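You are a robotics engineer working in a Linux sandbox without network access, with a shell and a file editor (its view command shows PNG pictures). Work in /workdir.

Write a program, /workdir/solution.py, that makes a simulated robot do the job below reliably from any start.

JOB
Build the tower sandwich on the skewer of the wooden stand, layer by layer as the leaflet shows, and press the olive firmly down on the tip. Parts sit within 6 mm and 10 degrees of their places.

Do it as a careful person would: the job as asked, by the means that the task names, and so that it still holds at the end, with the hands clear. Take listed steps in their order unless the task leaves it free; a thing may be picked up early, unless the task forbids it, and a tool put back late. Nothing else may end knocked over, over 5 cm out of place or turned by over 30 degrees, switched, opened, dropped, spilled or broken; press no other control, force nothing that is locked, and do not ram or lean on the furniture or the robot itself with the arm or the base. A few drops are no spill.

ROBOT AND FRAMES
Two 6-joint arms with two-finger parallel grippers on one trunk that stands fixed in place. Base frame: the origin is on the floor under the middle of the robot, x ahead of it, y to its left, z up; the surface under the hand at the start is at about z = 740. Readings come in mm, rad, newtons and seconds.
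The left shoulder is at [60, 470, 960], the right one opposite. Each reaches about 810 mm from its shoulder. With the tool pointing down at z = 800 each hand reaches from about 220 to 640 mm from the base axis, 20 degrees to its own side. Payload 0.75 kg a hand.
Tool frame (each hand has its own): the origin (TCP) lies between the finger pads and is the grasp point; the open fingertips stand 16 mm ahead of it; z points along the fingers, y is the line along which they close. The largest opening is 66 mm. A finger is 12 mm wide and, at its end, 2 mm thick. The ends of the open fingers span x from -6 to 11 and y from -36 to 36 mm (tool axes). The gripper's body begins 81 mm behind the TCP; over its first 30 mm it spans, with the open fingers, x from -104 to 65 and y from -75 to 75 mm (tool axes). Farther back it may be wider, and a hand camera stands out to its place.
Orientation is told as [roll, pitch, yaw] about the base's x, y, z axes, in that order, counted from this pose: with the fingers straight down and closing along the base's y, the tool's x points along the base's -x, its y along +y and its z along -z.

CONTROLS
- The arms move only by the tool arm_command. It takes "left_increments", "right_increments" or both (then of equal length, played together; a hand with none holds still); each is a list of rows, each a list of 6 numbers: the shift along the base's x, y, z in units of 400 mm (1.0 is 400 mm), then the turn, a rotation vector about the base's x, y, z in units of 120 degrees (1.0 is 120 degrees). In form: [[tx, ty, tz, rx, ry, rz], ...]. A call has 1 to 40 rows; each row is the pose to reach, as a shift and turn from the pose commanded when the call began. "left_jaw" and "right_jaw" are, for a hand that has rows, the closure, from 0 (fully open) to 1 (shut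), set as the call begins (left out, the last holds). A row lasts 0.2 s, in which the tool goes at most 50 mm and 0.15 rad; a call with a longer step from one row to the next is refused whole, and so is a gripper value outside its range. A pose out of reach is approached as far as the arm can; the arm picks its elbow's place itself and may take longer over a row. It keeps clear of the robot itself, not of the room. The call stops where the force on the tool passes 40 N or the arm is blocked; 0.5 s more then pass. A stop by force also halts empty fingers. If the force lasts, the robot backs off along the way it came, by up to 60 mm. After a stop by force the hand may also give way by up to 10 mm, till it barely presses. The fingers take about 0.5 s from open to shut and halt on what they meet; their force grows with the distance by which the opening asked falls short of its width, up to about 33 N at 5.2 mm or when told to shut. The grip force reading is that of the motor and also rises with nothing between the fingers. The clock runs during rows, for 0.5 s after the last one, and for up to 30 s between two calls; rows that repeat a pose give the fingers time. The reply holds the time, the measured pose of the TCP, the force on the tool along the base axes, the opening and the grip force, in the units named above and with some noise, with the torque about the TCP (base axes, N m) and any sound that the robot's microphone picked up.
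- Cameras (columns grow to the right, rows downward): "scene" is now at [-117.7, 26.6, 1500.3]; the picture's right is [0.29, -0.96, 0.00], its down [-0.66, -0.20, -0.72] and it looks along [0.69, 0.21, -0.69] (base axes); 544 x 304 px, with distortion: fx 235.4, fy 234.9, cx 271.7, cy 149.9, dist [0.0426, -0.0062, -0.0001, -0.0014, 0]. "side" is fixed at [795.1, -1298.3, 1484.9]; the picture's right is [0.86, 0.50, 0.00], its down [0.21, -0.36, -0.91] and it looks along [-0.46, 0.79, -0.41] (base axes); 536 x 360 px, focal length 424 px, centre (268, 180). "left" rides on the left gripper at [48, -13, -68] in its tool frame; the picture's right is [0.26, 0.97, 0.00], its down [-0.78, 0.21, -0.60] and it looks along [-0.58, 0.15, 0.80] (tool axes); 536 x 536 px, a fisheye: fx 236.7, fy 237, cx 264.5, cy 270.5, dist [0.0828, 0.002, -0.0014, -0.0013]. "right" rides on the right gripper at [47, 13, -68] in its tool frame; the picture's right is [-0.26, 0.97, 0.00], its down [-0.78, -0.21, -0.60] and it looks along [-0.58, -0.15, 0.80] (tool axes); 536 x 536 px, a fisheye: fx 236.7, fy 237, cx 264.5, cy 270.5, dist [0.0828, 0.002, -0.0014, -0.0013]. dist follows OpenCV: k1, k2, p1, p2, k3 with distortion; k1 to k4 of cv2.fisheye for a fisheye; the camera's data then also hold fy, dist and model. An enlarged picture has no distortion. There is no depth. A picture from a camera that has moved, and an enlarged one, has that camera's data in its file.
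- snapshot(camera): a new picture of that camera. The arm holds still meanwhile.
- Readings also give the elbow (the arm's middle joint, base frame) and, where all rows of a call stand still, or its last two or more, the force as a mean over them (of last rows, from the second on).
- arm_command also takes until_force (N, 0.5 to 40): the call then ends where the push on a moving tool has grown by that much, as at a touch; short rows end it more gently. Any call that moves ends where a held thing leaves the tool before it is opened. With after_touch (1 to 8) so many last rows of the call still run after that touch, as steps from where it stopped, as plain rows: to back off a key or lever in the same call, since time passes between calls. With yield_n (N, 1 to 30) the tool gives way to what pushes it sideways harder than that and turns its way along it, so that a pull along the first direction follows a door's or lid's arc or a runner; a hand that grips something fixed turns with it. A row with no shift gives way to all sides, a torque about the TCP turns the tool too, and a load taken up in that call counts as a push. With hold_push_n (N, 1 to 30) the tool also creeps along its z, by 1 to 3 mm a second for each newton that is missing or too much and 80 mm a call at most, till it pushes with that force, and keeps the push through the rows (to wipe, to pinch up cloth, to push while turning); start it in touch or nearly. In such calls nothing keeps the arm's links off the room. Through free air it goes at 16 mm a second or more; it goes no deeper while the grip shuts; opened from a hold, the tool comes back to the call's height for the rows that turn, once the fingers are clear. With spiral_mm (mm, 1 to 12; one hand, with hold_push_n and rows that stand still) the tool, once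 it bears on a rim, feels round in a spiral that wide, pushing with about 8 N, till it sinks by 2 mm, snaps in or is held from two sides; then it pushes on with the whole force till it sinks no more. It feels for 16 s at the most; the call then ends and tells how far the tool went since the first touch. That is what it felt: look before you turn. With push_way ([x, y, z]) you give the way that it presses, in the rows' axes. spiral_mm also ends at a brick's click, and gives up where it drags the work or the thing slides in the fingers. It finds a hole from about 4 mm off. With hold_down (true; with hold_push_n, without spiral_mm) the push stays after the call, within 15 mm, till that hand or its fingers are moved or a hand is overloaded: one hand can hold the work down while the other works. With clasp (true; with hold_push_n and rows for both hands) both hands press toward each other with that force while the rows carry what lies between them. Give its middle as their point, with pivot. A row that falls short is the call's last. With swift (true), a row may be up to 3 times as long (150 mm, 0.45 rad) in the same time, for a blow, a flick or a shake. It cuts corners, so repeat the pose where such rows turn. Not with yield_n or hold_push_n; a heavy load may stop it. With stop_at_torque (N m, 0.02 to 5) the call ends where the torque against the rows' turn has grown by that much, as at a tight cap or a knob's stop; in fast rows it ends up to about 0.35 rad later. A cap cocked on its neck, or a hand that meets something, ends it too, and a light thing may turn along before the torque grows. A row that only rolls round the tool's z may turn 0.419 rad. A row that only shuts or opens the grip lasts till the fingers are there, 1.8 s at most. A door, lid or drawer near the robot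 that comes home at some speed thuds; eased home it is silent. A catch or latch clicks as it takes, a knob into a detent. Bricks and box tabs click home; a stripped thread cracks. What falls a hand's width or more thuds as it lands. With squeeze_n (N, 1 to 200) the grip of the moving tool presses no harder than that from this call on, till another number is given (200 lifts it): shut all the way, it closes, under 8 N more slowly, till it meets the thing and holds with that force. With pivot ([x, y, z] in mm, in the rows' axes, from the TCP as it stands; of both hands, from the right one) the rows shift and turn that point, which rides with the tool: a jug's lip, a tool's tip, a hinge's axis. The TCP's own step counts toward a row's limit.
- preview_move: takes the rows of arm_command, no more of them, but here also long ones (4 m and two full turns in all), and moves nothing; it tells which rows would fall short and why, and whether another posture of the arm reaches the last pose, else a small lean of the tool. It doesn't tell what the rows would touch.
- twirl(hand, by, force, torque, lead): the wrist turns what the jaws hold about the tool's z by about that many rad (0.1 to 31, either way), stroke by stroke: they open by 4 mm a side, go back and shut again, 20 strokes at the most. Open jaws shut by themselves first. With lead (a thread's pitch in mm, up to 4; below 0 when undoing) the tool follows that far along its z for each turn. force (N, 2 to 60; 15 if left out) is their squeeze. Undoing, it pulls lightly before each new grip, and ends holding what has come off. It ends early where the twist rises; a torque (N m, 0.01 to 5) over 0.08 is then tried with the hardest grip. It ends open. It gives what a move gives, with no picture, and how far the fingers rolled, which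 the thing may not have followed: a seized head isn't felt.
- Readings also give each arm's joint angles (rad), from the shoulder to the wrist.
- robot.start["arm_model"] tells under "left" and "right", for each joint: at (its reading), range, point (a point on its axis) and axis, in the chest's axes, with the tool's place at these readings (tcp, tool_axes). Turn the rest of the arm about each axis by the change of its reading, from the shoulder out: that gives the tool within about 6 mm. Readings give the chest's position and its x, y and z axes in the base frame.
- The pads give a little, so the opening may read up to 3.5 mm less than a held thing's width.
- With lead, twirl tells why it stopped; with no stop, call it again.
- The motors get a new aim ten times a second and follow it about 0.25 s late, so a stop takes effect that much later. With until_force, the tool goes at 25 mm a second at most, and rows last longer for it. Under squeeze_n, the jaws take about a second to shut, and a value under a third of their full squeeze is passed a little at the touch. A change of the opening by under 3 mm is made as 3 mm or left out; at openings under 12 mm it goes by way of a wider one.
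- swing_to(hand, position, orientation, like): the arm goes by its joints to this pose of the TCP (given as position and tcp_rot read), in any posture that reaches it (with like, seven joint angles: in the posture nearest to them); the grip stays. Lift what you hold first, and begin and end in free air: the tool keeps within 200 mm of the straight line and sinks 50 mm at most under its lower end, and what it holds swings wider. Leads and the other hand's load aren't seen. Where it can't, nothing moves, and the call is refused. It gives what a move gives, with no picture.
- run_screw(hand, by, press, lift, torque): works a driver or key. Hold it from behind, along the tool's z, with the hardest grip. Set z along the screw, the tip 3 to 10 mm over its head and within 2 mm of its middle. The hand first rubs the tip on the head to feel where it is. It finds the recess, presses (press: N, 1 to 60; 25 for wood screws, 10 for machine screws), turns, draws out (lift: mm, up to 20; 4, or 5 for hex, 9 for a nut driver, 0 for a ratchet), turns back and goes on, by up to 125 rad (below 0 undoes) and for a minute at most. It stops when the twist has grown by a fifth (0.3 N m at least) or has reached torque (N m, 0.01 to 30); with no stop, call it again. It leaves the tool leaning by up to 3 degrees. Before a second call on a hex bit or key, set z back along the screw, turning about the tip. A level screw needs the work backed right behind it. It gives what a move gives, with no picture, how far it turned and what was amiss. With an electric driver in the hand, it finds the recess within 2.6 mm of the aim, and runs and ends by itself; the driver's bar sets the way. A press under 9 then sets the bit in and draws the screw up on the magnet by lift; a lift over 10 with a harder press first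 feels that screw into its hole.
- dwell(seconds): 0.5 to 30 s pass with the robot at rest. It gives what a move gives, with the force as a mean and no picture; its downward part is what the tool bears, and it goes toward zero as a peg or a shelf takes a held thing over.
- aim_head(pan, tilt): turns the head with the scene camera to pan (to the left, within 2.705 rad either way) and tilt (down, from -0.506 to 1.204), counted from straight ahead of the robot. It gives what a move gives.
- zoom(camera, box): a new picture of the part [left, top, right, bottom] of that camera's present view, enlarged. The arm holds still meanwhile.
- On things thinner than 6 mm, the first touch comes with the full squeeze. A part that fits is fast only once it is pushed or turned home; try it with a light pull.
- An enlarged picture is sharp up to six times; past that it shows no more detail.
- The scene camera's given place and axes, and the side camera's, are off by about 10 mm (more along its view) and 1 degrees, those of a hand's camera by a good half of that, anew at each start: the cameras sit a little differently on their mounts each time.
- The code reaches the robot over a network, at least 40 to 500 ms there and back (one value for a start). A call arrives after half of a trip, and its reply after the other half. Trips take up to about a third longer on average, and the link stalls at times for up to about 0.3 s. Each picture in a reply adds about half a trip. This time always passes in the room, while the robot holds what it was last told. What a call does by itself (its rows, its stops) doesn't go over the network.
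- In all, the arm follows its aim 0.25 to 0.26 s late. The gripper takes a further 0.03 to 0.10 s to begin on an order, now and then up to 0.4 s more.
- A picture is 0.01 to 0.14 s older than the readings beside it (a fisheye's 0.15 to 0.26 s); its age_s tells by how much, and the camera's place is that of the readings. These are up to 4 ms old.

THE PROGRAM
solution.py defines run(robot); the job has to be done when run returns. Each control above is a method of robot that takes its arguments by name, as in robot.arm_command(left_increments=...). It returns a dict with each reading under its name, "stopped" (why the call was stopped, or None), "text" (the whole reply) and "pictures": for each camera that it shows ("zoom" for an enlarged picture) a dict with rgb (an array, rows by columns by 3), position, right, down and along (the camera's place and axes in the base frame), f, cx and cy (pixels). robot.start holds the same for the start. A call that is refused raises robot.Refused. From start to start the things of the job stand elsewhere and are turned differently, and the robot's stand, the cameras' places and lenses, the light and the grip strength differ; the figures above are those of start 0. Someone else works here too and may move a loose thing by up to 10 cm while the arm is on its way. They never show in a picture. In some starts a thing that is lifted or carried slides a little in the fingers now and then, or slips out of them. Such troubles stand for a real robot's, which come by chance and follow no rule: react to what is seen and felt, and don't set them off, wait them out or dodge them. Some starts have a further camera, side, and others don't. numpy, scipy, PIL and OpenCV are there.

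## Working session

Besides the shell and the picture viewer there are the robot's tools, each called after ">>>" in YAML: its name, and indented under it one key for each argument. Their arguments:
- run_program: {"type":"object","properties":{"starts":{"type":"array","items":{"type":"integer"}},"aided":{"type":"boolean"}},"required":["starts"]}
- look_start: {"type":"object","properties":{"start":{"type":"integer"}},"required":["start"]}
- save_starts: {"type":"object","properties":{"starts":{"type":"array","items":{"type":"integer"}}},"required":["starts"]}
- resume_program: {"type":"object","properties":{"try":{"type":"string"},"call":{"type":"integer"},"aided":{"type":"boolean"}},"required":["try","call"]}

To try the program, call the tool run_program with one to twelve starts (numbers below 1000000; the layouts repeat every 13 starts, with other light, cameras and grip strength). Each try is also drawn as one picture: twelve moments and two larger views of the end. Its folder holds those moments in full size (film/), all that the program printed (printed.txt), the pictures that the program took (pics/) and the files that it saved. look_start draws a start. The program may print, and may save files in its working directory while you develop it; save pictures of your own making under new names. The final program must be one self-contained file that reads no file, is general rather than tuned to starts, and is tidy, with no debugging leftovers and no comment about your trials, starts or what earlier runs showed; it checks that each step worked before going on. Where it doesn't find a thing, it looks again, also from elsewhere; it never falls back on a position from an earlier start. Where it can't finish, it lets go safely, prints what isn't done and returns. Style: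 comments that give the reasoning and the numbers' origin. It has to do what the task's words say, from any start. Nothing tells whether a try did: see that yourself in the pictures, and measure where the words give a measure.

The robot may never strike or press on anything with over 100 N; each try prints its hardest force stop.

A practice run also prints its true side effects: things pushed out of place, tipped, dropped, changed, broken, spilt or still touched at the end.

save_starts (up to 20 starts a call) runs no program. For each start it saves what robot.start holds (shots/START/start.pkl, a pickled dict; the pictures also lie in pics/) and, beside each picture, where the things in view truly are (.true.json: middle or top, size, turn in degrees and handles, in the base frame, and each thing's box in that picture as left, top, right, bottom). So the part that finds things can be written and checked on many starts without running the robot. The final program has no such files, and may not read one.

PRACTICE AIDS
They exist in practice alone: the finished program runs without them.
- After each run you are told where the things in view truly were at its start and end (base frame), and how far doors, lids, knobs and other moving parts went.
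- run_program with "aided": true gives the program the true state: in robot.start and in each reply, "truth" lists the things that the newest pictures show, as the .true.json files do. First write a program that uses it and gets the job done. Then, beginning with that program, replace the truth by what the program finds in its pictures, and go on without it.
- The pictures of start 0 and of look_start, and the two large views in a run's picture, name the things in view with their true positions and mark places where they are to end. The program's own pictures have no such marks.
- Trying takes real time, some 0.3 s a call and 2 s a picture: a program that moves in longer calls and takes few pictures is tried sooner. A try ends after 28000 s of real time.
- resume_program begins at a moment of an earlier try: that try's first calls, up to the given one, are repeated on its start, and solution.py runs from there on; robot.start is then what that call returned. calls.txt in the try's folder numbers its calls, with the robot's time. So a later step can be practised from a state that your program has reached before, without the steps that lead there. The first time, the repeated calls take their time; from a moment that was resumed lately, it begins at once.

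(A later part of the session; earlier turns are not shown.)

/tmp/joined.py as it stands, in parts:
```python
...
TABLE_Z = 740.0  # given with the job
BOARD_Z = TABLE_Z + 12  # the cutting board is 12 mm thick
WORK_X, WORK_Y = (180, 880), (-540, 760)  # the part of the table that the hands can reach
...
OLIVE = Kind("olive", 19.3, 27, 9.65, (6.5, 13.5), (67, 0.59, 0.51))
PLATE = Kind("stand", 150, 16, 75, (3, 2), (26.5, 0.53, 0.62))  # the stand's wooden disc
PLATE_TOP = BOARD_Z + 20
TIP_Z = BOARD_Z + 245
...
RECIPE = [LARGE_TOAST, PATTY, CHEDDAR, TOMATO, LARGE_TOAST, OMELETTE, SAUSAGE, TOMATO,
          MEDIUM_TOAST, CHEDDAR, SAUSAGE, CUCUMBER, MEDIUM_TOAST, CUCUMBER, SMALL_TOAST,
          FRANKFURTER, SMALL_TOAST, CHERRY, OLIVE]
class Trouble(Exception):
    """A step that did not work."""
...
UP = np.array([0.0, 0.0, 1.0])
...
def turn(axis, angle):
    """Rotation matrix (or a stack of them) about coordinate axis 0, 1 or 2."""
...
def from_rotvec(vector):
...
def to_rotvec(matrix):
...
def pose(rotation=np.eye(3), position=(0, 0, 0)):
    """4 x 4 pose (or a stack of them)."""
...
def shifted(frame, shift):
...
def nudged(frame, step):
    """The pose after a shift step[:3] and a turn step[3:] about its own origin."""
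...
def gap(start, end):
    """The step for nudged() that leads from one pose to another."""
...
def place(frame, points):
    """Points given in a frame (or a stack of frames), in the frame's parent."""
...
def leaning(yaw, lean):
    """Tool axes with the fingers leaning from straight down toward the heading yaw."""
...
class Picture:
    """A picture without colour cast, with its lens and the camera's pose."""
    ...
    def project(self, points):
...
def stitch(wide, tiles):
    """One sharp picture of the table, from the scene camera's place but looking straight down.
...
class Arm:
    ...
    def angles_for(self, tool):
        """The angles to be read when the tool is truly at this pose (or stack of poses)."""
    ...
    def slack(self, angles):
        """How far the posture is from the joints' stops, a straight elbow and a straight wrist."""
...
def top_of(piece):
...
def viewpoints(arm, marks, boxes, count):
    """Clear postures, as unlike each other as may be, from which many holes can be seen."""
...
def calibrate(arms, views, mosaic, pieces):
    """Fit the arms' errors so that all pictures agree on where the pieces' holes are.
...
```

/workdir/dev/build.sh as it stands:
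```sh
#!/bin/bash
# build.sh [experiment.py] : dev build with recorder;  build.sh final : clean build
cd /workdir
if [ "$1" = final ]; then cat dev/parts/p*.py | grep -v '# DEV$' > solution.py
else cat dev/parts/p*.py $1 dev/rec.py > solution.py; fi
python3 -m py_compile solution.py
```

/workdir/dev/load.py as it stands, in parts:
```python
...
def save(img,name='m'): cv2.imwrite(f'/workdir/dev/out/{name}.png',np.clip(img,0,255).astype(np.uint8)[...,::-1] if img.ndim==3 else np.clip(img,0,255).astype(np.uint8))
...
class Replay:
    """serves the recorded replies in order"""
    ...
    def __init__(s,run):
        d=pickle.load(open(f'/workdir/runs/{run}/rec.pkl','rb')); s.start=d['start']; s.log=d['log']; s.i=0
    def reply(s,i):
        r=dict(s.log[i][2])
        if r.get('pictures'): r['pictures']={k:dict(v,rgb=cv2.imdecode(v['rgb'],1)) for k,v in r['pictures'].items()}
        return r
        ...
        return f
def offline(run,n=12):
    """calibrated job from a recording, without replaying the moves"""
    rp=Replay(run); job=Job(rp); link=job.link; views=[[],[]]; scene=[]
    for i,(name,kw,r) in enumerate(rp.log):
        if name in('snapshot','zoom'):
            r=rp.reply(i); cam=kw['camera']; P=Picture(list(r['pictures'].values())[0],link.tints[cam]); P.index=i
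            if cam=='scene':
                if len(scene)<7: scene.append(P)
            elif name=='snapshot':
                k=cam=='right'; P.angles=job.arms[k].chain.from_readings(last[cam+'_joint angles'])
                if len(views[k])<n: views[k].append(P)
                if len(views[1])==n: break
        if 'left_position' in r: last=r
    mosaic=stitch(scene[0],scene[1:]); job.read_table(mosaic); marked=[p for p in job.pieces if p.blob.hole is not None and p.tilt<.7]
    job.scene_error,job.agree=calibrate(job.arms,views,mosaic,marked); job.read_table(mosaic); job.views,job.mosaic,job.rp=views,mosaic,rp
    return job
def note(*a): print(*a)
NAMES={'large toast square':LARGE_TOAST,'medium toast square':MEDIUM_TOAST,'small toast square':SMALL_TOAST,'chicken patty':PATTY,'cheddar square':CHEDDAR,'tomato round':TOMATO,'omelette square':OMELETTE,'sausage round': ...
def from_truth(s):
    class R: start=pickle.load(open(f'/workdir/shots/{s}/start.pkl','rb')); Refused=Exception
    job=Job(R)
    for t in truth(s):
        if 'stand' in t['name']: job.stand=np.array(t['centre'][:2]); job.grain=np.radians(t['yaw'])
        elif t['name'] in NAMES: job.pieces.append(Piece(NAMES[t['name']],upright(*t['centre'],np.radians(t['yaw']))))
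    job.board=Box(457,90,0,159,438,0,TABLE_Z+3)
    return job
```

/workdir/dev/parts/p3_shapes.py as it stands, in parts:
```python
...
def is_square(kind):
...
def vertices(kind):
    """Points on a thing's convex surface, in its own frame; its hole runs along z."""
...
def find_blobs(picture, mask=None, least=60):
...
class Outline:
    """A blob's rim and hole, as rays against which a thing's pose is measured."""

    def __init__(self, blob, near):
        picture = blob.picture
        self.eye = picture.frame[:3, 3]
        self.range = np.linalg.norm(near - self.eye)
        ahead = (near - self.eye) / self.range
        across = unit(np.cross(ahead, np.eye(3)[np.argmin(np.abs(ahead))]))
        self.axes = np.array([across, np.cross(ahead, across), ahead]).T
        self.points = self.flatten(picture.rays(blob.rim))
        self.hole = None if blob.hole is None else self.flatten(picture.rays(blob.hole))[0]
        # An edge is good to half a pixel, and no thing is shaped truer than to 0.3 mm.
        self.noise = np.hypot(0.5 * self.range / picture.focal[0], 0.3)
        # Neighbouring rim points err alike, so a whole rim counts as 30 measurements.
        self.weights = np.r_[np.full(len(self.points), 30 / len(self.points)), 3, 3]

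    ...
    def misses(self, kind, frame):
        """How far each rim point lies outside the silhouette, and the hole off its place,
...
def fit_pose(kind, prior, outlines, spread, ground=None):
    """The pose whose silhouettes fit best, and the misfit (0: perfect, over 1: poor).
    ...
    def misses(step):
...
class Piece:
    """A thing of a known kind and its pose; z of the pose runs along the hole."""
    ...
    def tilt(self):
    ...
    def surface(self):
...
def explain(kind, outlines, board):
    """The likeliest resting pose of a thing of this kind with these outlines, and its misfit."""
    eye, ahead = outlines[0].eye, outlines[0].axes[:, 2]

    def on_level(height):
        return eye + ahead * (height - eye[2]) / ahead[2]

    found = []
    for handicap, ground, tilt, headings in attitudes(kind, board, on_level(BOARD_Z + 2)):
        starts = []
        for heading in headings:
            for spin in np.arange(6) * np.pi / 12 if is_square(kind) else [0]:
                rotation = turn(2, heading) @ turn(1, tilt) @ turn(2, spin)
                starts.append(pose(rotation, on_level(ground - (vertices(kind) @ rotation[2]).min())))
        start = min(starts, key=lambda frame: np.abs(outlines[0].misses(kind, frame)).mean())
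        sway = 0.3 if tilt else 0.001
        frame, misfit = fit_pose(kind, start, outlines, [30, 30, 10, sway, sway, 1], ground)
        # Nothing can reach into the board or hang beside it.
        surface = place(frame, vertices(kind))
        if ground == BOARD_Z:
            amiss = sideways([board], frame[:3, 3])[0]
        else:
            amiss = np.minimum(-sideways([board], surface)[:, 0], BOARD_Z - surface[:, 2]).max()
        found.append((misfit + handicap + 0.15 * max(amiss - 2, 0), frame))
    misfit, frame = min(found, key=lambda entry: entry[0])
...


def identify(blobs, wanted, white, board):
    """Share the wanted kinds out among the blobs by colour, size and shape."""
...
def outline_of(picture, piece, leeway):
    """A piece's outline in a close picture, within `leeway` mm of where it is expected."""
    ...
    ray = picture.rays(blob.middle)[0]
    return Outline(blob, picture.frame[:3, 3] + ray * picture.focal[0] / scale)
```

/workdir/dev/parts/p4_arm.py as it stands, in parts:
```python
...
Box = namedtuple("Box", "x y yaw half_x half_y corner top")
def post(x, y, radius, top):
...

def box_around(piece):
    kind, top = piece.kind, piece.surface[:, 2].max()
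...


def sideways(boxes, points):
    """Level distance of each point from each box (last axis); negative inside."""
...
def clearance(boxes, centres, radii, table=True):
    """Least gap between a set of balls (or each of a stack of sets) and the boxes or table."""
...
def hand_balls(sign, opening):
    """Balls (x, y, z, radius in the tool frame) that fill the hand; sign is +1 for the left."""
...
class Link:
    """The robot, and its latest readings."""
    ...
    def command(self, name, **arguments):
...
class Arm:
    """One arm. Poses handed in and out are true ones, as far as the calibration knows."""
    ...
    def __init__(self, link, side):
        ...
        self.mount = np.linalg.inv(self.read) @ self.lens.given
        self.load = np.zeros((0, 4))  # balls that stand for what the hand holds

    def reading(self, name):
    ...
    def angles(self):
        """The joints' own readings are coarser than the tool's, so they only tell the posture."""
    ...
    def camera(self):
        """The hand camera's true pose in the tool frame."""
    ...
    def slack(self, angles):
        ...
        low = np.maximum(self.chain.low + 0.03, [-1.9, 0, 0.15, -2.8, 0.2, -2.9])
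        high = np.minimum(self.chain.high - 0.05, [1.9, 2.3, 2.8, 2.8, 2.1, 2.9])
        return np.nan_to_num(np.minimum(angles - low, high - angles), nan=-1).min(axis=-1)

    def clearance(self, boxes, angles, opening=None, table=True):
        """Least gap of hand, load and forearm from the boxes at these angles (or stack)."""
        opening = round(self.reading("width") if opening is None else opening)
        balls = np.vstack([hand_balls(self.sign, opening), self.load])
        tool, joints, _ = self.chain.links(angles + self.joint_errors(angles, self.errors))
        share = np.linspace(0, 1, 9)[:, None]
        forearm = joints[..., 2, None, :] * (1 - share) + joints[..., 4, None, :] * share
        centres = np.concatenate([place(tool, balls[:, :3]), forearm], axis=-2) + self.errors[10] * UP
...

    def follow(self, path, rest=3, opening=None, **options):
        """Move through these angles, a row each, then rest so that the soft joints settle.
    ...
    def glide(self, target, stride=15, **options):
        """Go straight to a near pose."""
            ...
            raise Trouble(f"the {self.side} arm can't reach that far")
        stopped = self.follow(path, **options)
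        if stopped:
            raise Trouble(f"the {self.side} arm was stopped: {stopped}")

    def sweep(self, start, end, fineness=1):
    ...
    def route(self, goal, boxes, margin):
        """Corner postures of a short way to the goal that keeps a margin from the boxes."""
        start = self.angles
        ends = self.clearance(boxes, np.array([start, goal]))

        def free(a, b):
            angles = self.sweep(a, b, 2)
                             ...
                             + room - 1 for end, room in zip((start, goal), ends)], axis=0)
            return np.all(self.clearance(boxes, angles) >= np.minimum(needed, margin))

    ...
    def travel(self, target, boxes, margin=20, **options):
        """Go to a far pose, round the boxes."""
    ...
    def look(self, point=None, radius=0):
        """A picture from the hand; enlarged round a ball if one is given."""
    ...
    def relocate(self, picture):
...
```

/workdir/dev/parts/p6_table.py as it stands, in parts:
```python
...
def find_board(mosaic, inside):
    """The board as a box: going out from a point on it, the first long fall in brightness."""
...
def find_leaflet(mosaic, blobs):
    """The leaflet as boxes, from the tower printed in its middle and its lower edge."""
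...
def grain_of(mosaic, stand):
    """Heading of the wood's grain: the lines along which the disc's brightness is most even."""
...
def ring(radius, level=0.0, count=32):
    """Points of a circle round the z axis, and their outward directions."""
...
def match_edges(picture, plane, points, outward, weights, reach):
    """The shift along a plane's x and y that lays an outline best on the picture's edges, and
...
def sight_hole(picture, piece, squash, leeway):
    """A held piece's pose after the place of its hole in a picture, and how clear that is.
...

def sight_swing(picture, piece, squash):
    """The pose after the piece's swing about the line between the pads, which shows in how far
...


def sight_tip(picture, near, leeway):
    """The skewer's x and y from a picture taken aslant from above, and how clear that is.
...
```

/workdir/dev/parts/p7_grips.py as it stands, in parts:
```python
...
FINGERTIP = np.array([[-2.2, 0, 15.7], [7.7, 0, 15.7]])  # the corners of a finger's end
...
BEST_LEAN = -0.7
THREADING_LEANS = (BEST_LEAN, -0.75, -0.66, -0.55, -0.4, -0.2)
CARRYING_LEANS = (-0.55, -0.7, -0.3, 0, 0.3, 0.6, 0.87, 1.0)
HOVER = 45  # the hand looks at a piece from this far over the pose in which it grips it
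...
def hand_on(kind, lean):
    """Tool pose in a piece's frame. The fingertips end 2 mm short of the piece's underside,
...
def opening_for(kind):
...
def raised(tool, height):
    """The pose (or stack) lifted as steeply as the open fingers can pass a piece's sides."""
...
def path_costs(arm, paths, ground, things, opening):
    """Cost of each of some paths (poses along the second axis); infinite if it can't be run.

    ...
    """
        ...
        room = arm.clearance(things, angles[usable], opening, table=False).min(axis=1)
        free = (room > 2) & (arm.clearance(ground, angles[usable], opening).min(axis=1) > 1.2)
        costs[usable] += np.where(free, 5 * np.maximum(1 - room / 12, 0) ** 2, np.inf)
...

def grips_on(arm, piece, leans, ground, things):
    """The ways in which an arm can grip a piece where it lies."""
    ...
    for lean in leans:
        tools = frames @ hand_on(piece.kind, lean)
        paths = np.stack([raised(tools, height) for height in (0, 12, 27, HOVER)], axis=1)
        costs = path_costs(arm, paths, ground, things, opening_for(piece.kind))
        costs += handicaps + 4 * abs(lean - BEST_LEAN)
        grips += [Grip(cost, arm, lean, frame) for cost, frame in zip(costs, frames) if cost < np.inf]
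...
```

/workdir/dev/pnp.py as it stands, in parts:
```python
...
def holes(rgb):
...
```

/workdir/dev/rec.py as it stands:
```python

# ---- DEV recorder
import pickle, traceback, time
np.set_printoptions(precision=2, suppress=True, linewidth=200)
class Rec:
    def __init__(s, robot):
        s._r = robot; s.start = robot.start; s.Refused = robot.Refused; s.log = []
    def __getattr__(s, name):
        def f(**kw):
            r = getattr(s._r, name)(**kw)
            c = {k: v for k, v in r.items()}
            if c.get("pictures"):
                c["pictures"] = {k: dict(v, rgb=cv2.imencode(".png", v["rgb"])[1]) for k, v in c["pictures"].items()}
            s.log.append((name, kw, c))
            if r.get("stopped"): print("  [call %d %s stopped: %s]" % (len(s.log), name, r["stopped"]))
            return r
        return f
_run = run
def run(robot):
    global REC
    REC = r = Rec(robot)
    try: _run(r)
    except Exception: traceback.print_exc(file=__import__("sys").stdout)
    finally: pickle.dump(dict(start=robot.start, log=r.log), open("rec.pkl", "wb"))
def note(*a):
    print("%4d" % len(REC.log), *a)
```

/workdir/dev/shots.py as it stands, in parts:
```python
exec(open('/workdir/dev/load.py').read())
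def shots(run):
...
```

```bash
cd /workdir
python3 - <<'EOF'
p='/workdir/dev/parts/p4_arm.py'; s=open(p).read()
s=s.replace('''def box_around(piece):''','''# What the arms refuse to enter of the robot's own body: its base plate and two pillars.
BODY = [Box(0, 0, 0, 200, 900, 0, 828), post(60, 470, 115, 1000), post(60, -470, 115, 1000)]


def box_around(piece):''')
s=s.replace("[1.9, 2.3, 2.8, 2.8, 2.1, 2.9]","[1.9, 2.3, 2.6, 2.8, 2.1, 2.9]")
s=s.replace('''        stopped = self.follow(path, **options)
        if stopped:
            raise Trouble(f"the {self.side} arm was stopped: {stopped}")
''','''        self.arrive(target, self.follow(path, **options))

    def arrive(self, target, stopped):
        """Check a move. The soft joints end up to 15 mm off; more than 30 means it fell short."""
        if stopped:
            raise Trouble(f"the {self.side} arm {stopped}")
        if np.linalg.norm(gap(target, self.tool)[:3]) > 30:
            raise Trouble(f"the {self.side} arm fell short of its aim")

    def settle(self, target, level=1.0, height=1.5, **options):
        """Go straight to a near pose, and correct what the joints' friction leaves over."""
        for _ in range(4):
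            self.glide(target, **options)
            off = gap(target, self.tool)
            if np.linalg.norm(off[:2]) < level and abs(off[2]) < height:
                return
        if np.linalg.norm(off[:2]) > level + 2 or abs(off[2]) > height + 4:
            raise Trouble(f"the {self.side} arm doesn't get to its aim")
''')
s=s.replace('''        stopped = self.follow(path, **options)
        if stopped:
            raise Trouble(f"the {self.side} arm stopped on its way: {stopped}")
''','''        self.arrive(target, self.follow(path, **options))
''')
open(p,'w').write(s)

p='/workdir/dev/parts/p3_shapes.py'; s=open(p).read()
s=s.replace('''    def __init__(self, blob, near):
        picture = blob.picture''','''    def __init__(self, blob, near, with_hole=True):
        picture = blob.picture''')
s=s.replace("self.weights = np.r_[np.full(len(self.points), 30 / len(self.points)), 3, 3]","self.weights = np.r_[np.full(len(self.points), 30 / len(self.points)), [3 * with_hole] * 2]")
s=s.replace("    return Outline(blob, picture.frame[:3, 3] + ray * picture.focal[0] / scale)","    # From straight above one sees through a hole, so it needn't be dark.\n    return Outline(blob, picture.frame[:3, 3] + ray * picture.focal[0] / scale, with_hole=False)")
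s=s.replace('''        start = min(starts, key=lambda frame: np.abs(outlines[0].misses(kind, frame)).mean())''','''        start = min(starts, key=lambda frame: np.abs(outlines[0].misses(kind, frame)[:-2]).mean())''')
open(p,'w').write(s)

p='/workdir/dev/parts/p7_grips.py'; s=open(p).read()
s=s.replace("THREADING_LEANS = (BEST_LEAN, -0.75, -0.66, -0.55, -0.4, -0.2)","THREADING_LEANS = (BEST_LEAN, -0.75, -0.66, -0.55, -0.35, -0.87)")
s=s.replace("arm.clearance(ground, angles[usable], opening)","arm.clearance(ground + BODY, angles[usable], opening)")
s=s.replace('''def grips_on(arm''','''def reach_costs(arm, kind, tools, ground, things):
    """Cost of coming down to each of some tool poses with the fingers open."""
    paths = np.stack([raised(tools, height) for height in (0, 12, 27, HOVER)], axis=1)
    return path_costs(arm, paths, ground, things, opening_for(kind))


def grips_on(arm''')
s=s.replace('''        tools = frames @ hand_on(piece.kind, lean)
        paths = np.stack([raised(tools, height) for height in (0, 12, 27, HOVER)], axis=1)
        costs = path_costs(arm, paths, ground, things, opening_for(piece.kind))
''','''        costs = reach_costs(arm, piece.kind, frames @ hand_on(piece.kind, lean), ground, things)
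''')
open(p,'w').write(s)
EOF
cat > dev/parts/p8_scene.py <<'EOF'


# ---------------------------------------------------------------- what is where

def upright(x, y, z, heading=0.0):
    return pose(turn(2, heading), (x, y, z))


def heading_of(frame):
    return np.arctan2(frame[1, 0], frame[0, 0])


def silhouette(picture, points):
    """Mask of what a convex body covers in a picture."""
    mask = np.zeros(picture.rgb.shape[:2], np.uint8)
    cv2.fillConvexPoly(mask, cv2.convexHull(picture.project(points).round().astype(np.int32)), 1)
    return mask > 0


class Table:
    """What is known of the things on the table."""

    def __init__(self):
        self.stand = None  # x, y of the skewer
        self.grain = 0.0  # heading of the stand's wood grain, to which the squares are laid
        self.board = None
        self.leaflet = []
        self.pieces = []  # those that lie about
        self.layers = []  # kinds on the skewer

    @property
    def stack_top(self):
        return PLATE_TOP + sum(kind.height for kind in self.layers)

    def missing(self):
        return Counter(RECIPE[len(self.layers):]) - Counter(piece.kind for piece in self.pieces)

    def tower(self):
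        """Posts for the stand's disc and for each layer."""
        found, top = [post(*self.stand, PLATE.width / 2, PLATE_TOP)], PLATE_TOP
        for kind in self.layers:
            top += kind.height
            found.append(post(*self.stand, np.linalg.norm(vertices(kind)[:, :2], axis=1).max(), top))
        return found

    def loose(self, without=None):
        return self.leaflet + [box_around(piece) for piece in self.pieces if piece is not without]

    def things(self, without=None):
        # The skewer counts thicker than it is, as a knock at its tip would topple the stand.
        return self.loose(without) + self.tower() + [post(*self.stand, 12, TIP_Z + 5)]

    def boxes(self):
        return [self.board] + self.things()

    def shade(self, picture):
        """Mask of the stand and its layers in a picture, with 2 mm to spare."""
        mask, foot = np.zeros(picture.rgb.shape[:2], bool), BOARD_Z
        for box in self.tower():
            mask |= silhouette(picture, np.r_[ring(box.corner + 2, foot)[0],
                                              ring(box.corner + 2, box.top)[0]] + [*self.stand, 0])
            foot = box.top
        return mask

    def find_stand(self, mosaic):
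        """The stand's disc is by far the broadest patch of colour."""
        depth = ndimage.distance_transform_edt(ndimage.binary_fill_holes(mosaic.vivid))
        if depth.max() < 55:
            raise Trouble("the stand isn't to be seen")
        deepest = np.unravel_index(depth.argmax(), depth.shape)[::-1]
        middle = mosaic.on_level(deepest, PLATE_TOP - PLATE.height / 2)[0]
        near = silhouette(mosaic, ring(PLATE.width / 2 + 22)[0] + middle)
        disc = max(find_blobs(mosaic, mosaic.vivid & near), key=lambda blob: blob.area)
        self.stand = fit_pose(PLATE, upright(*middle), [Outline(disc, middle)],
                              [20, 20, 0.1, 1e-3, 1e-3, 1e-3])[0][:2, 3]

    def add_pieces(self, picture, least):
        """Find the missing pieces among the patches of colour that no known thing explains."""
        known = self.shade(picture)
        for piece in self.pieces:
            known |= silhouette(picture, piece.middle + 1.15 * (piece.surface - piece.middle))
        blobs = []
        for blob in find_blobs(picture, picture.vivid & ~known, least):
            spot = picture.on_level(blob.middle, TABLE_Z)[0]
            if (WORK_X[0] < spot[0] < WORK_X[1] and WORK_Y[0] < spot[1] < WORK_Y[1]
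                    and not (self.leaflet and sideways(self.leaflet[:1], spot)[0] < 0)):
                blobs.append(blob)
        white = np.percentile(picture.rgb.mean(axis=2), 90)
        self.pieces += identify(blobs, list(self.missing().elements()), white, self.board)

    def read(self, mosaic):
        """Bring everything up to date from an overview."""
        self.find_stand(mosaic)
        if not self.layers:
            self.board = find_board(mosaic, self.stand)
            self.leaflet = find_leaflet(mosaic, find_blobs(mosaic, least=200))
            self.grain = grain_of(mosaic, self.stand)
        # What the skewer or the tower hides is taken to lie where it was last seen.
        hiding = self.shade(mosaic) | silhouette(
            mosaic, np.r_[ring(4, PLATE_TOP)[0], ring(4, TIP_Z)[0]] + [*self.stand, 0])
        self.pieces = [piece for piece in self.pieces
                       if hiding[silhouette(mosaic, piece.surface)].any()]
        self.add_pieces(mosaic, 200)
        note("table", self.stand, "%.1f" % np.degrees(self.grain), len(self.pieces), [k.name for k in self.missing().elements()])  # DEV
EOF
cat > dev/parts/p9_job.py <<'EOF'


# ---------------------------------------------------------------- the job

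SQUEEZE = 5  # N; soft food keeps a dent from about 7 N on
ATTEMPTS = 8  # for each layer


class Job:
    def __init__(self, robot):
        self.link = Link(robot)
        self.arms = [Arm(self.link, "left"), Arm(self.link, "right")]
        self.scene_error = np.zeros(6)
        self.table = Table()

    # Looking

    def parking(self, arm):
        """Before its own shoulder and high up, a hand hides nothing of the table."""
        return pose(leaning(0, 0.3), (300, arm.sign * 520, 1120))

    def park(self, arm):
        if np.linalg.norm(gap(arm.tool, self.parking(arm))[:3]) > 40:
            arm.travel(self.parking(arm), self.table.boxes(), rest=0)

    def clear_view(self):
        """Lift the hands over the height of skewer and leaflet, wherever those are, and park."""
        for arm in self.arms:
            arm.glide(shifted(arm.tool, UP * max(1090 - arm.tool[2, 3], 0)), rest=0)
        for arm in self.arms:
            arm.travel(self.parking(arm), [Box(500, 100, 0, 400, 700, 0, TIP_Z + 20)], rest=0)
        eye = np.array(self.link.robot.start["pictures"]["scene"]["position"])
        ahead = np.array([470, np.mean(WORK_Y), BOARD_Z]) - eye
        self.link.command("aim_head", pan=0.0, tilt=float(np.arctan2(-ahead[2], ahead[0])))
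        self.link.command("dwell", seconds=0.5)

    def overview(self):
        """The table, stitched from six enlarged parts of the scene camera's view."""
        wide = self.link.picture("scene")
        tiles = []
        xs, ys = np.array([WORK_X[0], 480, WORK_X[1]]), np.linspace(*WORK_Y, 4)
        for i in range(2):
            for j in range(3):
                corners = wide.project([(x, y, BOARD_Z) for x in xs[i:i + 2] for y in ys[j:j + 2]])
                low = np.maximum(corners.min(axis=0) - 3, 0)
                high = np.minimum(corners.max(axis=0) + 3, wide.size)
                tiles.append(self.link.picture("scene", np.r_[low, high]))
        mosaic = stitch(wide, tiles)
        mosaic.frame = nudged(mosaic.given, self.scene_error)
        return mosaic

    def survey(self):
        for arm in self.arms:
            self.park(arm)
        snap(self)  # DEV
        self.table.read(self.overview())

    def prepare(self):
        """Find the things, and calibrate arms and cameras on the pieces' holes."""
        table = self.table
        self.clear_view()
        mosaic = self.overview()
        table.read(mosaic)
        marked = [p for p in table.pieces if p.blob.hole is not None and p.tilt < 0.7]
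        views = []
        for arm in self.arms:
            views.append([])
            for tool in viewpoints(arm, np.array([top_of(p) for p in marked]), table.boxes(), 12):
                arm.travel(tool, table.boxes(), margin=50)
                views[-1].append(arm.look())
            self.park(arm)
        self.scene_error, agreeing = calibrate(self.arms, views, mosaic, marked)
        mosaic.frame = nudged(mosaic.given, self.scene_error)
        table.pieces = []
        table.read(mosaic)
        note("agreeing", *agreeing, np.array(table.board), np.array(table.leaflet[:1]))  # DEV
        for a in self.arms: note(a.errors * np.r_[[1000] * 10, [1] * 4, [1000] * 3])  # DEV

    # Planning

    def release_level(self, kind, hand):
        """Height of a piece's middle when it is let go: just over the layer below, which the
        fingertips are not to touch either."""
        fingertips = place(hand, FINGERTIP)[:, 2].min()
        return self.table.stack_top + max(kind.height / 2 + 1, 3 - fingertips)

    def sighting_shift(self, arm, heading):
        """With the piece so far aside, the hand camera sees the tip past it and the fingers."""
        return turn(2, heading) @ np.array([60, 45 * arm.sign, 0])

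    def threading(self, arm, kind, hand):
        """Cost and heading of the best way down the skewer, for a hand placed so on a piece."""
        table = self.table
        headings = np.radians(np.arange(-180, 180, 2.0))
        if is_square(kind):  # the leaflet shows the squares' sides in line
            askew = (headings - table.grain + np.pi / 4) % (np.pi / 2) - np.pi / 4
            headings, handicaps = headings[np.abs(askew) < 0.5], (askew[np.abs(askew) < 0.5] / 0.03) ** 2
        else:
            headings, handicaps = headings[::2], 0
        levels = np.linspace(TIP_Z + 22 + kind.height / 2, self.release_level(kind, hand), 10)
        paths = pose(turn(2, headings[:, None] + 0 * levels), np.c_[[table.stand] * 10, levels]) @ hand
        aside = pose(paths[:, 0, :3, :3], paths[:, 0, :3, 3] + self.sighting_shift(arm, headings))
        paths = np.concatenate([aside[:, None], paths, paths[:, -1:] @ pose(position=-45 * UP)], axis=1)
        costs = handicaps + path_costs(arm, paths, [table.board] + table.tower(),
                                       table.loose() + [post(*table.stand, 2.5, TIP_Z)], opening_for(kind))
        return costs.min(), headings[np.argmin(costs)]

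    def threading_costs(self, kind):
        """The arms and leans with which this kind can be threaded now, and their costs."""
        costs = {(arm, lean): self.threading(arm, kind, hand_on(kind, lean))[0]
                 for arm in self.arms for lean in THREADING_LEANS}
        return {way: cost for way, cost in costs.items() if cost < np.inf}

    def staging(self, arm, kind, hand, things):
        """Cost and pose of the best free spot on the board on which this hand can set a piece
        down level, and from which it can then be threaded."""
        board = self.table.board
        ways = self.threading_costs(kind)
        ways = [min((way for way in ways if way[0] is taker), key=lambda way: ways[way] + 4 * abs(
            way[1] - BEST_LEAN)) for taker in {way[0] for way in ways}]
        spots = np.stack(np.meshgrid(np.arange(-board.half_x, board.half_x, 25) + board.x,
                                     np.arange(-300, 500, 25), [BOARD_Z + kind.height / 2]), -1).reshape(-1, 3)
        room = np.minimum(sideways(things, spots).min(axis=1), -sideways([board], spots)[:, 0] + 10)
        room -= 0.7 * kind.width
        headings = np.arange(36) * np.pi / 18
        # A square can be taken again by any of its sides, a round piece anyhow.
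        alike = 9 if is_square(kind) else 1
        best = (np.inf, None)
        near = np.linalg.norm(spots[:, :2] - [400, self.table.stand[1]], axis=1)
        for index in [i for i in np.argsort(near - 6 * np.minimum(room, 25)) if room[i] > 6][:60]:
            frames = pose(turn(2, headings), spots[index])
            costs = reach_costs(arm, kind, frames @ hand, [board], things)
            if costs.min() < best[0]:
                taking = np.min([reach_costs(taker, kind, frames @ hand_on(kind, lean), [board], things)
                                 for taker, lean in ways] + [np.full(36, 100)], axis=0)
                costs += np.tile(taking.reshape(-1, alike).min(axis=0), 36 // alike)
                costs += max(25 - room[index], 0) / 10
                if costs.min() < best[0]:
                    best = (costs.min(), frames[np.argmin(costs)])
            if best[0] < 0.5:
                break
        return best

    def choose(self, kind):
        """The piece to take next, the grip, and whether it must be set down on its way."""
        table = self.table
        pieces = [piece for piece in table.pieces if piece.kind is kind]
        ways = self.threading_costs(kind)
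        direct = [(grip.cost + cost, piece, grip) for piece in pieces for (arm, lean), cost in ways.items()
                  for grip in grips_on(arm, piece, [lean], [table.board], table.things(piece))]
        cost, piece, grip = min(direct, key=lambda entry: entry[0], default=(np.inf, None, None))
        best = (cost, piece, grip, False)
        # Setting it down and taking it again is worth a skew of 0.2 rad or a gap of only 2 mm.
        detour = 6
        if cost > detour:
            carrying = [(grip, piece) for piece in pieces for arm in self.arms for grip in
                        grips_on(arm, piece, CARRYING_LEANS, [table.board], table.things(piece))]
            tried = set()
            for grip, piece in sorted(carrying, key=lambda entry: entry[0].cost):
                if (grip.arm, grip.lean) not in tried and grip.cost + detour < best[0]:
                    tried.add((grip.arm, grip.lean))
                    cost = grip.cost + detour + self.staging(
                        grip.arm, kind, hand_on(kind, grip.lean), table.things(piece))[0]
                    best = min(best, (cost, piece, grip, True), key=lambda entry: entry[0])
        if best[0] > 100:
            raise Trouble(f"no {kind.name} lies where it can be gripped")
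        note("LAYER", len(table.layers) + 1, str(best[1]), "tilt %.2f" % best[1].tilt, best[2].arm.side, "lean", best[2].lean, "cost %.1f" % best[0], "heading %.0f" % np.degrees(heading_of(best[2].frame)), "RELAY" * best[3])  # DEV
        return best[1:]

    # Picking up and setting down

    def locate(self, arm, piece):
        """A piece's pose from the hand camera. The overview's slanting look helps with the tilt."""
        picture = arm.look(piece.middle, piece.kind.width * 0.7 + 14)
        outlines = [outline_of(picture, piece, 12)]
        frame, misfit = explain(piece.kind, outlines, self.table.board)
        note("  locate", frame[:3, 3] - piece.middle, frame[:3, 2], "%.2f" % misfit)  # DEV
        if piece.blob and np.linalg.norm(frame[:3, 3] - piece.middle) < 5:
            outlines.append(Outline(piece.blob, piece.middle))
            outlines[1].noise *= 2
            frame, misfit = explain(piece.kind, outlines, self.table.board)
            note("    both", frame[:3, 3] - piece.middle, frame[:3, 2], "%.2f" % misfit)  # DEV
        if misfit > 1.8:
            raise Trouble(f"the {piece.kind.name} doesn't lie as it seemed to")
        return frame

    def take(self, piece, grip):
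        """Grip a piece and lift it."""
        arm, kind, table = grip.arm, piece.kind, self.table
        hand = hand_on(kind, grip.lean)
        for _ in range(3):
            arm.travel(raised(grip.frame @ hand, HOVER), table.boxes(), opening=opening_for(kind))
            table.pieces.remove(piece)  # if it isn't found here, it has to be sought anew
            piece = Piece(kind, self.locate(arm, piece), piece.blob)
            grips = grips_on(arm, piece, [grip.lean], [table.board], table.things())
            table.pieces.append(piece)
            if not grips:
                raise Trouble(f"the {kind.name} can't be gripped as planned")
            grip = min(grips, key=lambda other: other.cost + 20 * np.linalg.norm(
                gap(arm.tool, other.frame @ hand)[3:]))
            step = gap(arm.tool, raised(grip.frame @ hand, HOVER))
            if np.linalg.norm(step[:2]) < 10 and np.linalg.norm(step[3:]) < 0.25:
                break
        arm.glide(raised(grip.frame @ hand, piece.surface[:, 2].max() - piece.middle[2] + 10), rest=1)
        arm.settle(grip.frame @ hand, level=1.5, stride=6)
        note("  at grip", gap(grip.frame @ hand, arm.tool) * [1, 1, 1, 57.3, 57.3, 57.3])  # DEV
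        arm.follow([], rest=5, opening=0, squeeze_n=SQUEEZE)
        table.pieces.remove(piece)
        frame = np.linalg.inv(arm.tool) @ grip.frame
        frame[1, 3] = 0  # the jaws have centred it, and turned it square to themselves
        frame[:3, :3] = from_rotvec(np.cross(frame[:3, 1], [0, 1, 0])) @ frame[:3, :3]
        arm.held = Piece(kind, frame)
        arm.glide(raised(arm.tool, HOVER), rest=0)
        self.check_grip(arm)

    def check_grip(self, arm):
        """Soft food gives by an eighth in the grip, and the pads by a little more."""
        kind, width = arm.held.kind, arm.reading("width")
        if not 0.75 * kind.width - 2 < width < kind.width + 4:
            raise Trouble(f"the {kind.name} isn't in the fingers as it should be")

    def measure_held(self, arm, swing=True):
        """Find the held piece's hole, as it may have slid; returns by how much it has."""
        self.check_grip(arm)
        held, tool = arm.held, arm.tool
        picture = arm.look((tool @ held.frame)[:3, 3], 20)
        picture.frame = np.linalg.inv(tool) @ picture.frame
        squash = min((arm.reading("width") + 1) / held.kind.width, 1)
        if held.kind is OLIVE:
            found, clarity = sight_outline(picture, held, squash, 8)
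        else:
            found, clarity = sight_hole(picture, held, squash, 11)
        swung, sure = sight_swing(picture, found, squash) if swing and held.kind is not OLIVE else (found, 0)
        note("  held", (np.linalg.inv(held.frame) @ found.frame)[:2, 3], "%.2f" % clarity, "swing %.1f %.2f" % (np.degrees(to_rotvec((np.linalg.inv(held.frame) @ swung.frame)[:3, :3])[1]), sure), "width", arm.reading("width"), arm.reading("gripper_force"))  # DEV
        if clarity < 0.45:
            raise Trouble(f"the {held.kind.name} sits awry in the fingers")
        arm.held = swung if sure > 0.55 else found
        return np.linalg.norm(found.middle - held.middle)

    def let_go(self, arm):
        """Open the fingers, and draw them back along themselves."""
        kind, arm.held = arm.held.kind, None
        arm.follow([], rest=2, opening=opening_for(kind))
        arm.glide(arm.tool @ pose(position=-45 * UP), rest=1)

    def set_down(self, arm):
        """Lay the held piece level on a free spot of the board."""
        kind, table = arm.held.kind, self.table
        hand = np.linalg.inv(arm.held.frame)
        # A little higher, if the fingertips would touch the board first.
        hand = shifted(hand, UP * max(0.5, 2.5 - kind.height / 2 - place(hand, FINGERTIP)[:, 2].min()))
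        frame = self.staging(arm, kind, hand, table.things())[1]
        if frame is None:
            raise Trouble(f"there is no room to set the {kind.name} down")
        note("  set down at", frame[:3, 3], "%.0f" % np.degrees(heading_of(frame)))  # DEV
        arm.travel(raised(frame @ hand, HOVER), table.boxes(), rest=1)
        arm.glide(raised(frame @ hand, 10), rest=1)
        arm.settle(frame @ hand, level=3, stride=4)
        arm.held = None
        table.pieces.append(Piece(kind, frame))
        arm.follow([], rest=2, opening=opening_for(kind))
        arm.glide(raised(arm.tool, HOVER), rest=0)

    # Threading

    def aim(self, arm):
        """Bring the held piece's hole over the tip. Returns the tool's pose as a function of the
        height of the piece's middle."""
        kind, table = arm.held.kind, self.table
        cost, heading = self.threading(arm, kind, np.linalg.inv(arm.held.frame))
        if cost == np.inf:
            raise Trouble(f"the {kind.name} sits awry in the fingers")
        skewer, over = table.stand, TIP_Z + kind.height / 2

        def tool_at(level):
            return upright(*skewer, level, heading) @ np.linalg.inv(arm.held.frame)

        arm.travel(shifted(tool_at(over + 22), self.sighting_shift(arm, heading)), table.boxes())
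        skewer, clarity = sight_tip(arm.look(np.r_[skewer, TIP_Z - 8], 25), skewer, 7)
        note("  tip", skewer - table.stand, "%.2f" % clarity, "heading %.0f cost %.1f" % (np.degrees(heading), cost))  # DEV
        if clarity < 0.35:
            raise Trouble("the skewer's tip isn't where it should be")
        arm.glide(tool_at(over + 20), rest=1)
        for _ in range(3):
            slid = self.measure_held(arm)
            arm.settle(tool_at(over + 6), height=4, stride=6)
            if slid < 1.5:
                return tool_at
        raise Trouble(f"the {kind.name} keeps sliding in the fingers")

    def thread(self, arm):
        """Take the held piece down the skewer and leave it on the layer below."""
        kind, table = arm.held.kind, self.table
        tool_at = self.aim(arm)
        end = self.release_level(kind, np.linalg.inv(arm.held.frame))
        level = TIP_Z - 10 + kind.height / 2
        arm.glide(tool_at(level), stride=4)
        note("  through", gap(tool_at(level), arm.tool)[:3])  # DEV
        # Had it met the tip beside the hole, it would have been pushed aside in the fingers.
        if self.measure_held(arm, swing=False) > 3:
            raise Trouble(f"the {kind.name} has missed the tip")
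        for level in np.linspace(level, end + 6, int((level - end) / 60) + 2)[1:]:
            arm.glide(tool_at(level), stride=10, rest=1)
        arm.settle(tool_at(end), level=2.5, height=2.5, stride=3, rest=2)
        note("  down", gap(tool_at(end), arm.tool)[:3], arm.reading("force"), arm.reading("width"))  # DEV
        self.let_go(arm)
        arm.look(np.r_[table.stand, table.stack_top + kind.height], 40)  # DEV
        table.layers.append(kind)

    def add_layer(self):
        kind = RECIPE[len(self.table.layers)]
        for _ in range(3):
            self.survey()
            piece, grip, relay = self.choose(kind)
            self.take(piece, grip)
            self.measure_held(grip.arm) if grip.lean < -0.3 else None
            if not relay:
                return self.thread(grip.arm)
            self.set_down(grip.arm)
EOF
rm dev/parts/p8_job.py
python3 - <<'EOF'
p='/workdir/dev/parts/p4_arm.py'; s=open(p).read()
s=s.replace("        self.load = np.zeros((0, 4))  # balls that stand for what the hand holds\n","        self.held = None  # the piece in the fingers, with its pose in the tool frame\n")
s=s.replace('''    def clearance(self, boxes, angles, opening=None, table=True):
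        """Least gap of hand, load and forearm from the boxes at these angles (or stack)."""
        opening = round(self.reading("width") if opening is None else opening)
        balls = np.vstack([hand_balls(self.sign, opening), self.load])
''','''    def clearance(self, boxes, angles, opening=None, table=True):
        """Least gap of hand and forearm from the boxes at these angles (or stack). With no
        opening given, the hand is taken as it is, with what it holds."""
        balls = hand_balls(self.sign, round(opening or self.reading("width")))
        if self.held and not opening:
            balls = np.vstack([balls, [*self.held.middle, 0.6 * self.held.kind.width]])
''')
s=s.replace('''        start = self.angles
        ends = self.clearance(boxes, np.array([start, goal]))
''','''        start = self.angles
        ends = self.clearance(boxes, np.array([start, goal]))
        body = min(self.clearance(BODY, np.array([start, goal]), table=False).min() - 1, 5)
''')
s=s.replace("            return np.all(self.clearance(boxes, angles) >= np.minimum(needed, margin))","            return (np.all(self.clearance(boxes, angles) >= np.minimum(needed, margin))\n                    and self.clearance(BODY, angles, table=False).min() >= body)")
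open(p,'w').write(s)
p='/workdir/dev/parts/p6_table.py'; s=open(p).read()
s=s.replace('''def sight_swing(''','''def sight_outline(picture, piece, squash, leeway):
    """The same for a piece that shows no hole, after its outline."""
    eye = place(np.linalg.inv(piece.frame), picture.frame[None, :3, 3])[0]
    points = vertices(piece.kind) * [1, squash, 1]
    flat = eye + (points - eye) * eye[2] / (eye[2] - points[:, 2:])
    outward = ring(1)[1]
    rim = flat[np.argmax(flat @ outward.T, axis=0)]
    shift, clarity = match_edges(picture, piece.frame, rim, outward, np.ones(len(rim)), (leeway, 3))
    return Piece(piece.kind, piece.frame @ pose(position=(*shift, 0))), clarity


def sight_swing(''')
open(p,'w').write(s)

# recorder: timing + state snapshots + resume
open('/workdir/dev/rec.py','w').write('''

# ---- DEV recorder
import pickle, traceback, time, os
np.set_printoptions(precision=2, suppress=True, linewidth=200)
class Rec:
    def __init__(s, robot):
        s._r = robot; s.start = robot.start; s.Refused = robot.Refused; s.log = []; s.t = Counter(); s.states = []; s.base = 0
    def __getattr__(s, name):
        def f(**kw):
            t = time.time(); r = getattr(s._r, name)(**kw); s.t[name] += time.time() - t
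            c = {k: v for k, v in r.items()}
            if c.get("pictures"):
                c["pictures"] = {k: dict(v, rgb=cv2.imencode(".png", v["rgb"])[1]) for k, v in c["pictures"].items()}
            s.log.append((name, kw, c))
            if r.get("stopped"): note("  [%s stopped: %s]" % (name, r["stopped"]))
            for k in r:
                if "out of reach" in k: note("  [short: %s]" % str(r[k])[:150])
            for l in r["text"].split("\\n"):
                if "sound" in l or "hear" in l: note("  [%s]" % l)
            return r
        return f
def snap(job):
    t = job.table
    REC.states.append(dict(call=len(REC.log) + REC.base, scene=job.scene_error, arms=[(a.errors, a.lead, a.held and (a.held.kind.name, a.held.frame)) for a in job.arms],
        stand=t.stand, grain=t.grain, board=tuple(t.board), leaflet=[tuple(b) for b in t.leaflet], layers=len(t.layers), pieces=[(p.kind.name, p.frame) for p in t.pieces]))
def restore(job, st):
    kinds = {k.name: k for k in RECIPE}; t = job.table
    job.scene_error = st["scene"]
    for a, (e, l, h) in zip(job.arms, st["arms"]): a.errors, a.lead, a.held = e, l, h and Piece(kinds[h[0]], h[1])
    t.stand, t.grain, t.board, t.leaflet = st["stand"], st["grain"], Box(*st["board"]), [Box(*b) for b in st["leaflet"]]
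    t.layers = RECIPE[:st["layers"]]; t.pieces = [Piece(kinds[n], f) for n, f in st["pieces"]]
def resumed(robot, run, call):
    d = pickle.load(open("/workdir/runs/%s/state.pkl" % run, "rb")); now = robot.start
    robot.start = d["start"]; robot.base = call; job = Job(robot); job.link.readings = now
    restore(job, [s for s in d["states"] if s["call"] <= call][-1])
    return job
_run = run
def run(robot):
    global REC
    REC = r = Rec(robot); t = time.time()
    try: _run(r)
    except Exception: traceback.print_exc(file=__import__("sys").stdout)
    finally:
        pickle.dump(dict(start=r.start, log=r.log, base=r.base), open("rec.pkl", "wb")); pickle.dump(dict(start=r.start, states=r.states), open("state.pkl", "wb"))
        print("real %.0f s" % (time.time() - t), {k: round(v) for k, v in r.t.items()}, "cpu %.0f" % time.process_time())
def note(*a):
    with open("log.txt", "a") as f: print("%4d" % (len(REC.log) + REC.base), *a, file=f)
''')
p='/workdir/dev/load.py'; s=open(p).read()
a=s.index('def offline(');b=s.index('def note(')
s=s[:a]+'''_r=open('/workdir/dev/rec.py').read(); exec(_r[_r.index('def restore'):_r.index('def resumed')])
def snap(job): pass
def offline(run,call):
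    """job in the state saved at or before a call; .pic(i) gives the calibrated picture of call i, .mosaic(i) the overview that starts at call i"""
    rp=Replay(run); job=Job(rp); job.rp=rp; st=pickle.load(open(f'/workdir/runs/{run}/state.pkl','rb'))['states']
    restore(job,([s for s in st if s['call']<=call] or st[:1])[-1])
    def at(i):
        j=i-1-rp.base
        while j>=0 and rp.log[j][0] in('zoom','snapshot'): j-=1
        job.link.readings=rp.reply(j) if j>=0 else rp.start
    def pic(i):
        at(i); cam=rp.log[i-1-rp.base][1]['camera']; P=Picture(list(rp.reply(i-1-rp.base)['pictures'].values())[0],job.link.tints[cam])
        if cam!='scene': arm=job.arms[cam=='right']; P.angles=arm.angles; arm.relocate(P)
        return P
    def mosaic(i):
        m=stitch(pic(i),[pic(i+k) for k in range(1,7)]); m.frame=nudged(m.given,job.scene_error); return m
    job.at,job.pic,job.mosaic=at,pic,mosaic; at(call)
    return job
def sheet(ims,cols,size,name='m'):
    ims=[cv2.resize(np.asarray(i,np.float32),(size,size),interpolation=cv2.INTER_AREA) for i in ims]
    ims+=[ims[0]*0]*(-len(ims)%cols)
    save(np.vstack([np.hstack(ims[i:i+cols]) for i in range(0,len(ims),cols)]),name)
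def poly(im,px,c): cv2.polylines(im,[(px*16).astype(np.int32)],True,c,1,cv2.LINE_8,4)
'''+s[b:]
s=s.replace("s.log=d['log']; s.i=0","s.log=d['log']; s.i=0; s.base=d.get('base',0)")
s=s.replace("job.stand=","job.table.stand=").replace("job.grain=","job.table.grain=").replace("job.pieces.append","job.table.pieces.append").replace("job.board=Box(457,90,0,159,438,0,TABLE_Z+3)","job.table.board=Box(457,90,0,159,438,0,BOARD_Z)")
open(p,'w').write(s)
EOF
cat > dev/pics.py <<'EOF'
# pics.py run cols size call call ... : sheet of the pictures of these calls
exec(open('/workdir/dev/load.py').read())
rp=Replay(sys.argv[1]); ims=[]; size=int(sys.argv[3])
calls=[c for a in sys.argv[4:] for c in (range(int(a.split('-')[0]),int(a.split('-')[1])+1) if '-' in a else [int(a)])]
for c in calls:
    r=rp.reply(c-1-rp.base)
    if r.get('pictures'):
        im=list(r['pictures'].values())[0]['rgb']; h,w=im.shape[:2]; k=max(h,w); o=np.zeros((k,k,3),np.uint8); o[:h,:w]=im
        o=cv2.resize(o,(size,size),interpolation=cv2.INTER_AREA); cv2.putText(o,str(c),(2,14),0,0.5,(0,0,255),2); ims.append(o)
sheet(ims,int(sys.argv[2]),size)
EOF
cat > dev/t17.py <<'EOF'
exec(open('/workdir/dev/load.py').read())
for s in map(int,sys.argv[1:]):
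    job=from_truth(s); T=job.table
    for p in T.pieces: p.frame[2,3]=BOARD_Z+p.kind.height/2
    for kind in RECIPE[:15]:
        t=time.time()
        try: piece,grip,relay=job.choose(kind)
        except Trouble as e: print(e); T.layers.append(kind); continue
        T.pieces.remove(piece)
        if relay: print('     ',job.staging(grip.arm,kind,hand_on(kind,grip.lean),T.things())[1][:3,3],'%.1fs'%(time.time()-t))
        T.layers.append(kind)
EOF
time python3 dev/t17.py 9
```

```text
LAYER 1 large toast at (633, 516, 758) tilt 0.00 left lean -0.75 cost 0.2 heading 149 
LAYER 2 chicken patty at (610, 295, 758) tilt 0.00 left lean -0.75 cost 0.2 heading -167 
LAYER 3 cheddar at (469, -292, 756) tilt 0.00 right lean -0.7 cost 6.1 heading 165 RELAY
      [373.  100.  756.5] 0.8s
LAYER 4 tomato at (598, -269, 756) tilt 0.00 right lean -0.7 cost 6.4 heading 146 RELAY
      [348.  150.  756.5] 0.5s
LAYER 5 large toast at (642, 382, 758) tilt 0.00 left lean -0.7 cost 2.3 heading -111 
LAYER 6 omelette at (515, 295, 758) tilt 0.00 left lean -0.75 cost 0.2 heading 89 
LAYER 7 sausage at (515, -110, 757) tilt 0.00 right lean -0.7 cost 6.4 heading 169 RELAY
      [373. 125. 757.] 0.4s
LAYER 8 tomato at (626, -144, 756) tilt 0.00 right lean -0.7 cost 6.5 heading -175 RELAY
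      [348.  150.  756.5] 0.4s
LAYER 9 medium toast at (523, 536, 758) tilt 0.00 left lean -0.75 cost 0.2 heading 150 
LAYER 10 cheddar at (623, 130, 756) tilt 0.00 left lean -0.3 cost 15.5 heading 134 RELAY
      [373.  175.  756.5] 0.7s
LAYER 11 sausage at (682, -266, 757) tilt 0.00 right lean -0.7 cost 6.5 heading 178 RELAY
      [373. 125. 757.] 0.4s
LAYER 12 cucumber at (418, -138, 756) tilt 0.00 left lean -0.75 cost 1.1 heading 113 
LAYER 13 medium toast at (473, 386, 758) tilt 0.00 left lean -0.7 cost 0.0 heading 63 
LAYER 14 cucumber at (509, -194, 756) tilt 0.00 right lean -0.7 cost 6.3 heading 143 RELAY
      [373.  125.  756.5] 0.5s
LAYER 15 small toast at (403, 280, 758) tilt 0.00 left lean -0.7 cost 0.0 heading 96 
real	0m6.274s
user	0m5.737s
sys	0m0.620s
```

```bash
cd /workdir && cat > dev/e9.py <<'EOF'

def watch(job, other, point, side):
    # put the other hand's camera level with a point, some way off
    best=None
    for az in np.radians(np.arange(-180,180,10)):
        for dist in (170,220,280):
            for lean in (0.6,0.8,1.0,1.2):
                rot=leaning(az,lean); eye=point-dist*turn(2,az)[:,0]+UP*side
                T=pose(rot,eye-rot@other.camera[:3,3]); a=other.angles_for(T)
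                if other.slack(a)>0.1 and other.clearance(job.table.boxes(),a)>45 and T[1,3]<point[1]-60:
                    c=dist+100*abs(lean-0.9)+abs(T[1,3]-point[1]+150)
                    if best is None or c<best[0]: best=(c,T)
    other.travel(best[1],job.table.boxes())
def run(robot):
    job=Job(robot); job.prepare(); job.survey(); T=job.table; arm,other=job.arms
    piece=[p for p in T.pieces if p.kind is OLIVE][0]
    T.layers=[]; note(str(piece))
    grip=min(grips_on(arm,piece,[-0.55,-0.7,-0.35],[T.board],T.things(piece)),key=lambda g:g.cost); note(grip.lean,grip.cost,np.degrees(heading_of(grip.frame)))
    job.take(piece,grip); job.measure_held(arm)
    top=PLATE_TOP; 
    Table.stack_top=property(lambda s: TIP_Z-17)
    cost,heading=job.threading(arm,OLIVE,np.linalg.inv(arm.held.frame))
    arm.travel(upright(*T.stand,TIP_Z+85,heading)@np.linalg.inv(arm.held.frame),T.boxes())
    watch(job,other,np.r_[T.stand,TIP_Z],0)
    other.look((arm.tool@arm.held.frame)[:3,3],20)
    tool_at=job.aim(arm); snap(job)
    pickle.dump((tool_at(0)),open('tool0.pkl','wb'))
    tip=np.r_[T.stand,TIP_Z]
    other.look(tip,30)
    for depth in (0,4,8,12,16):
        arm.glide(tool_at(TIP_Z+OLIVE.height/2-depth),stride=3)
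        note(depth,gap(tool_at(TIP_Z+OLIVE.height/2-depth),arm.tool)[:3],arm.reading('force'),arm.reading('width'))
        other.look(tip,30)
EOF
dev/build.sh dev/e9.py
```

```text
(no output)
```

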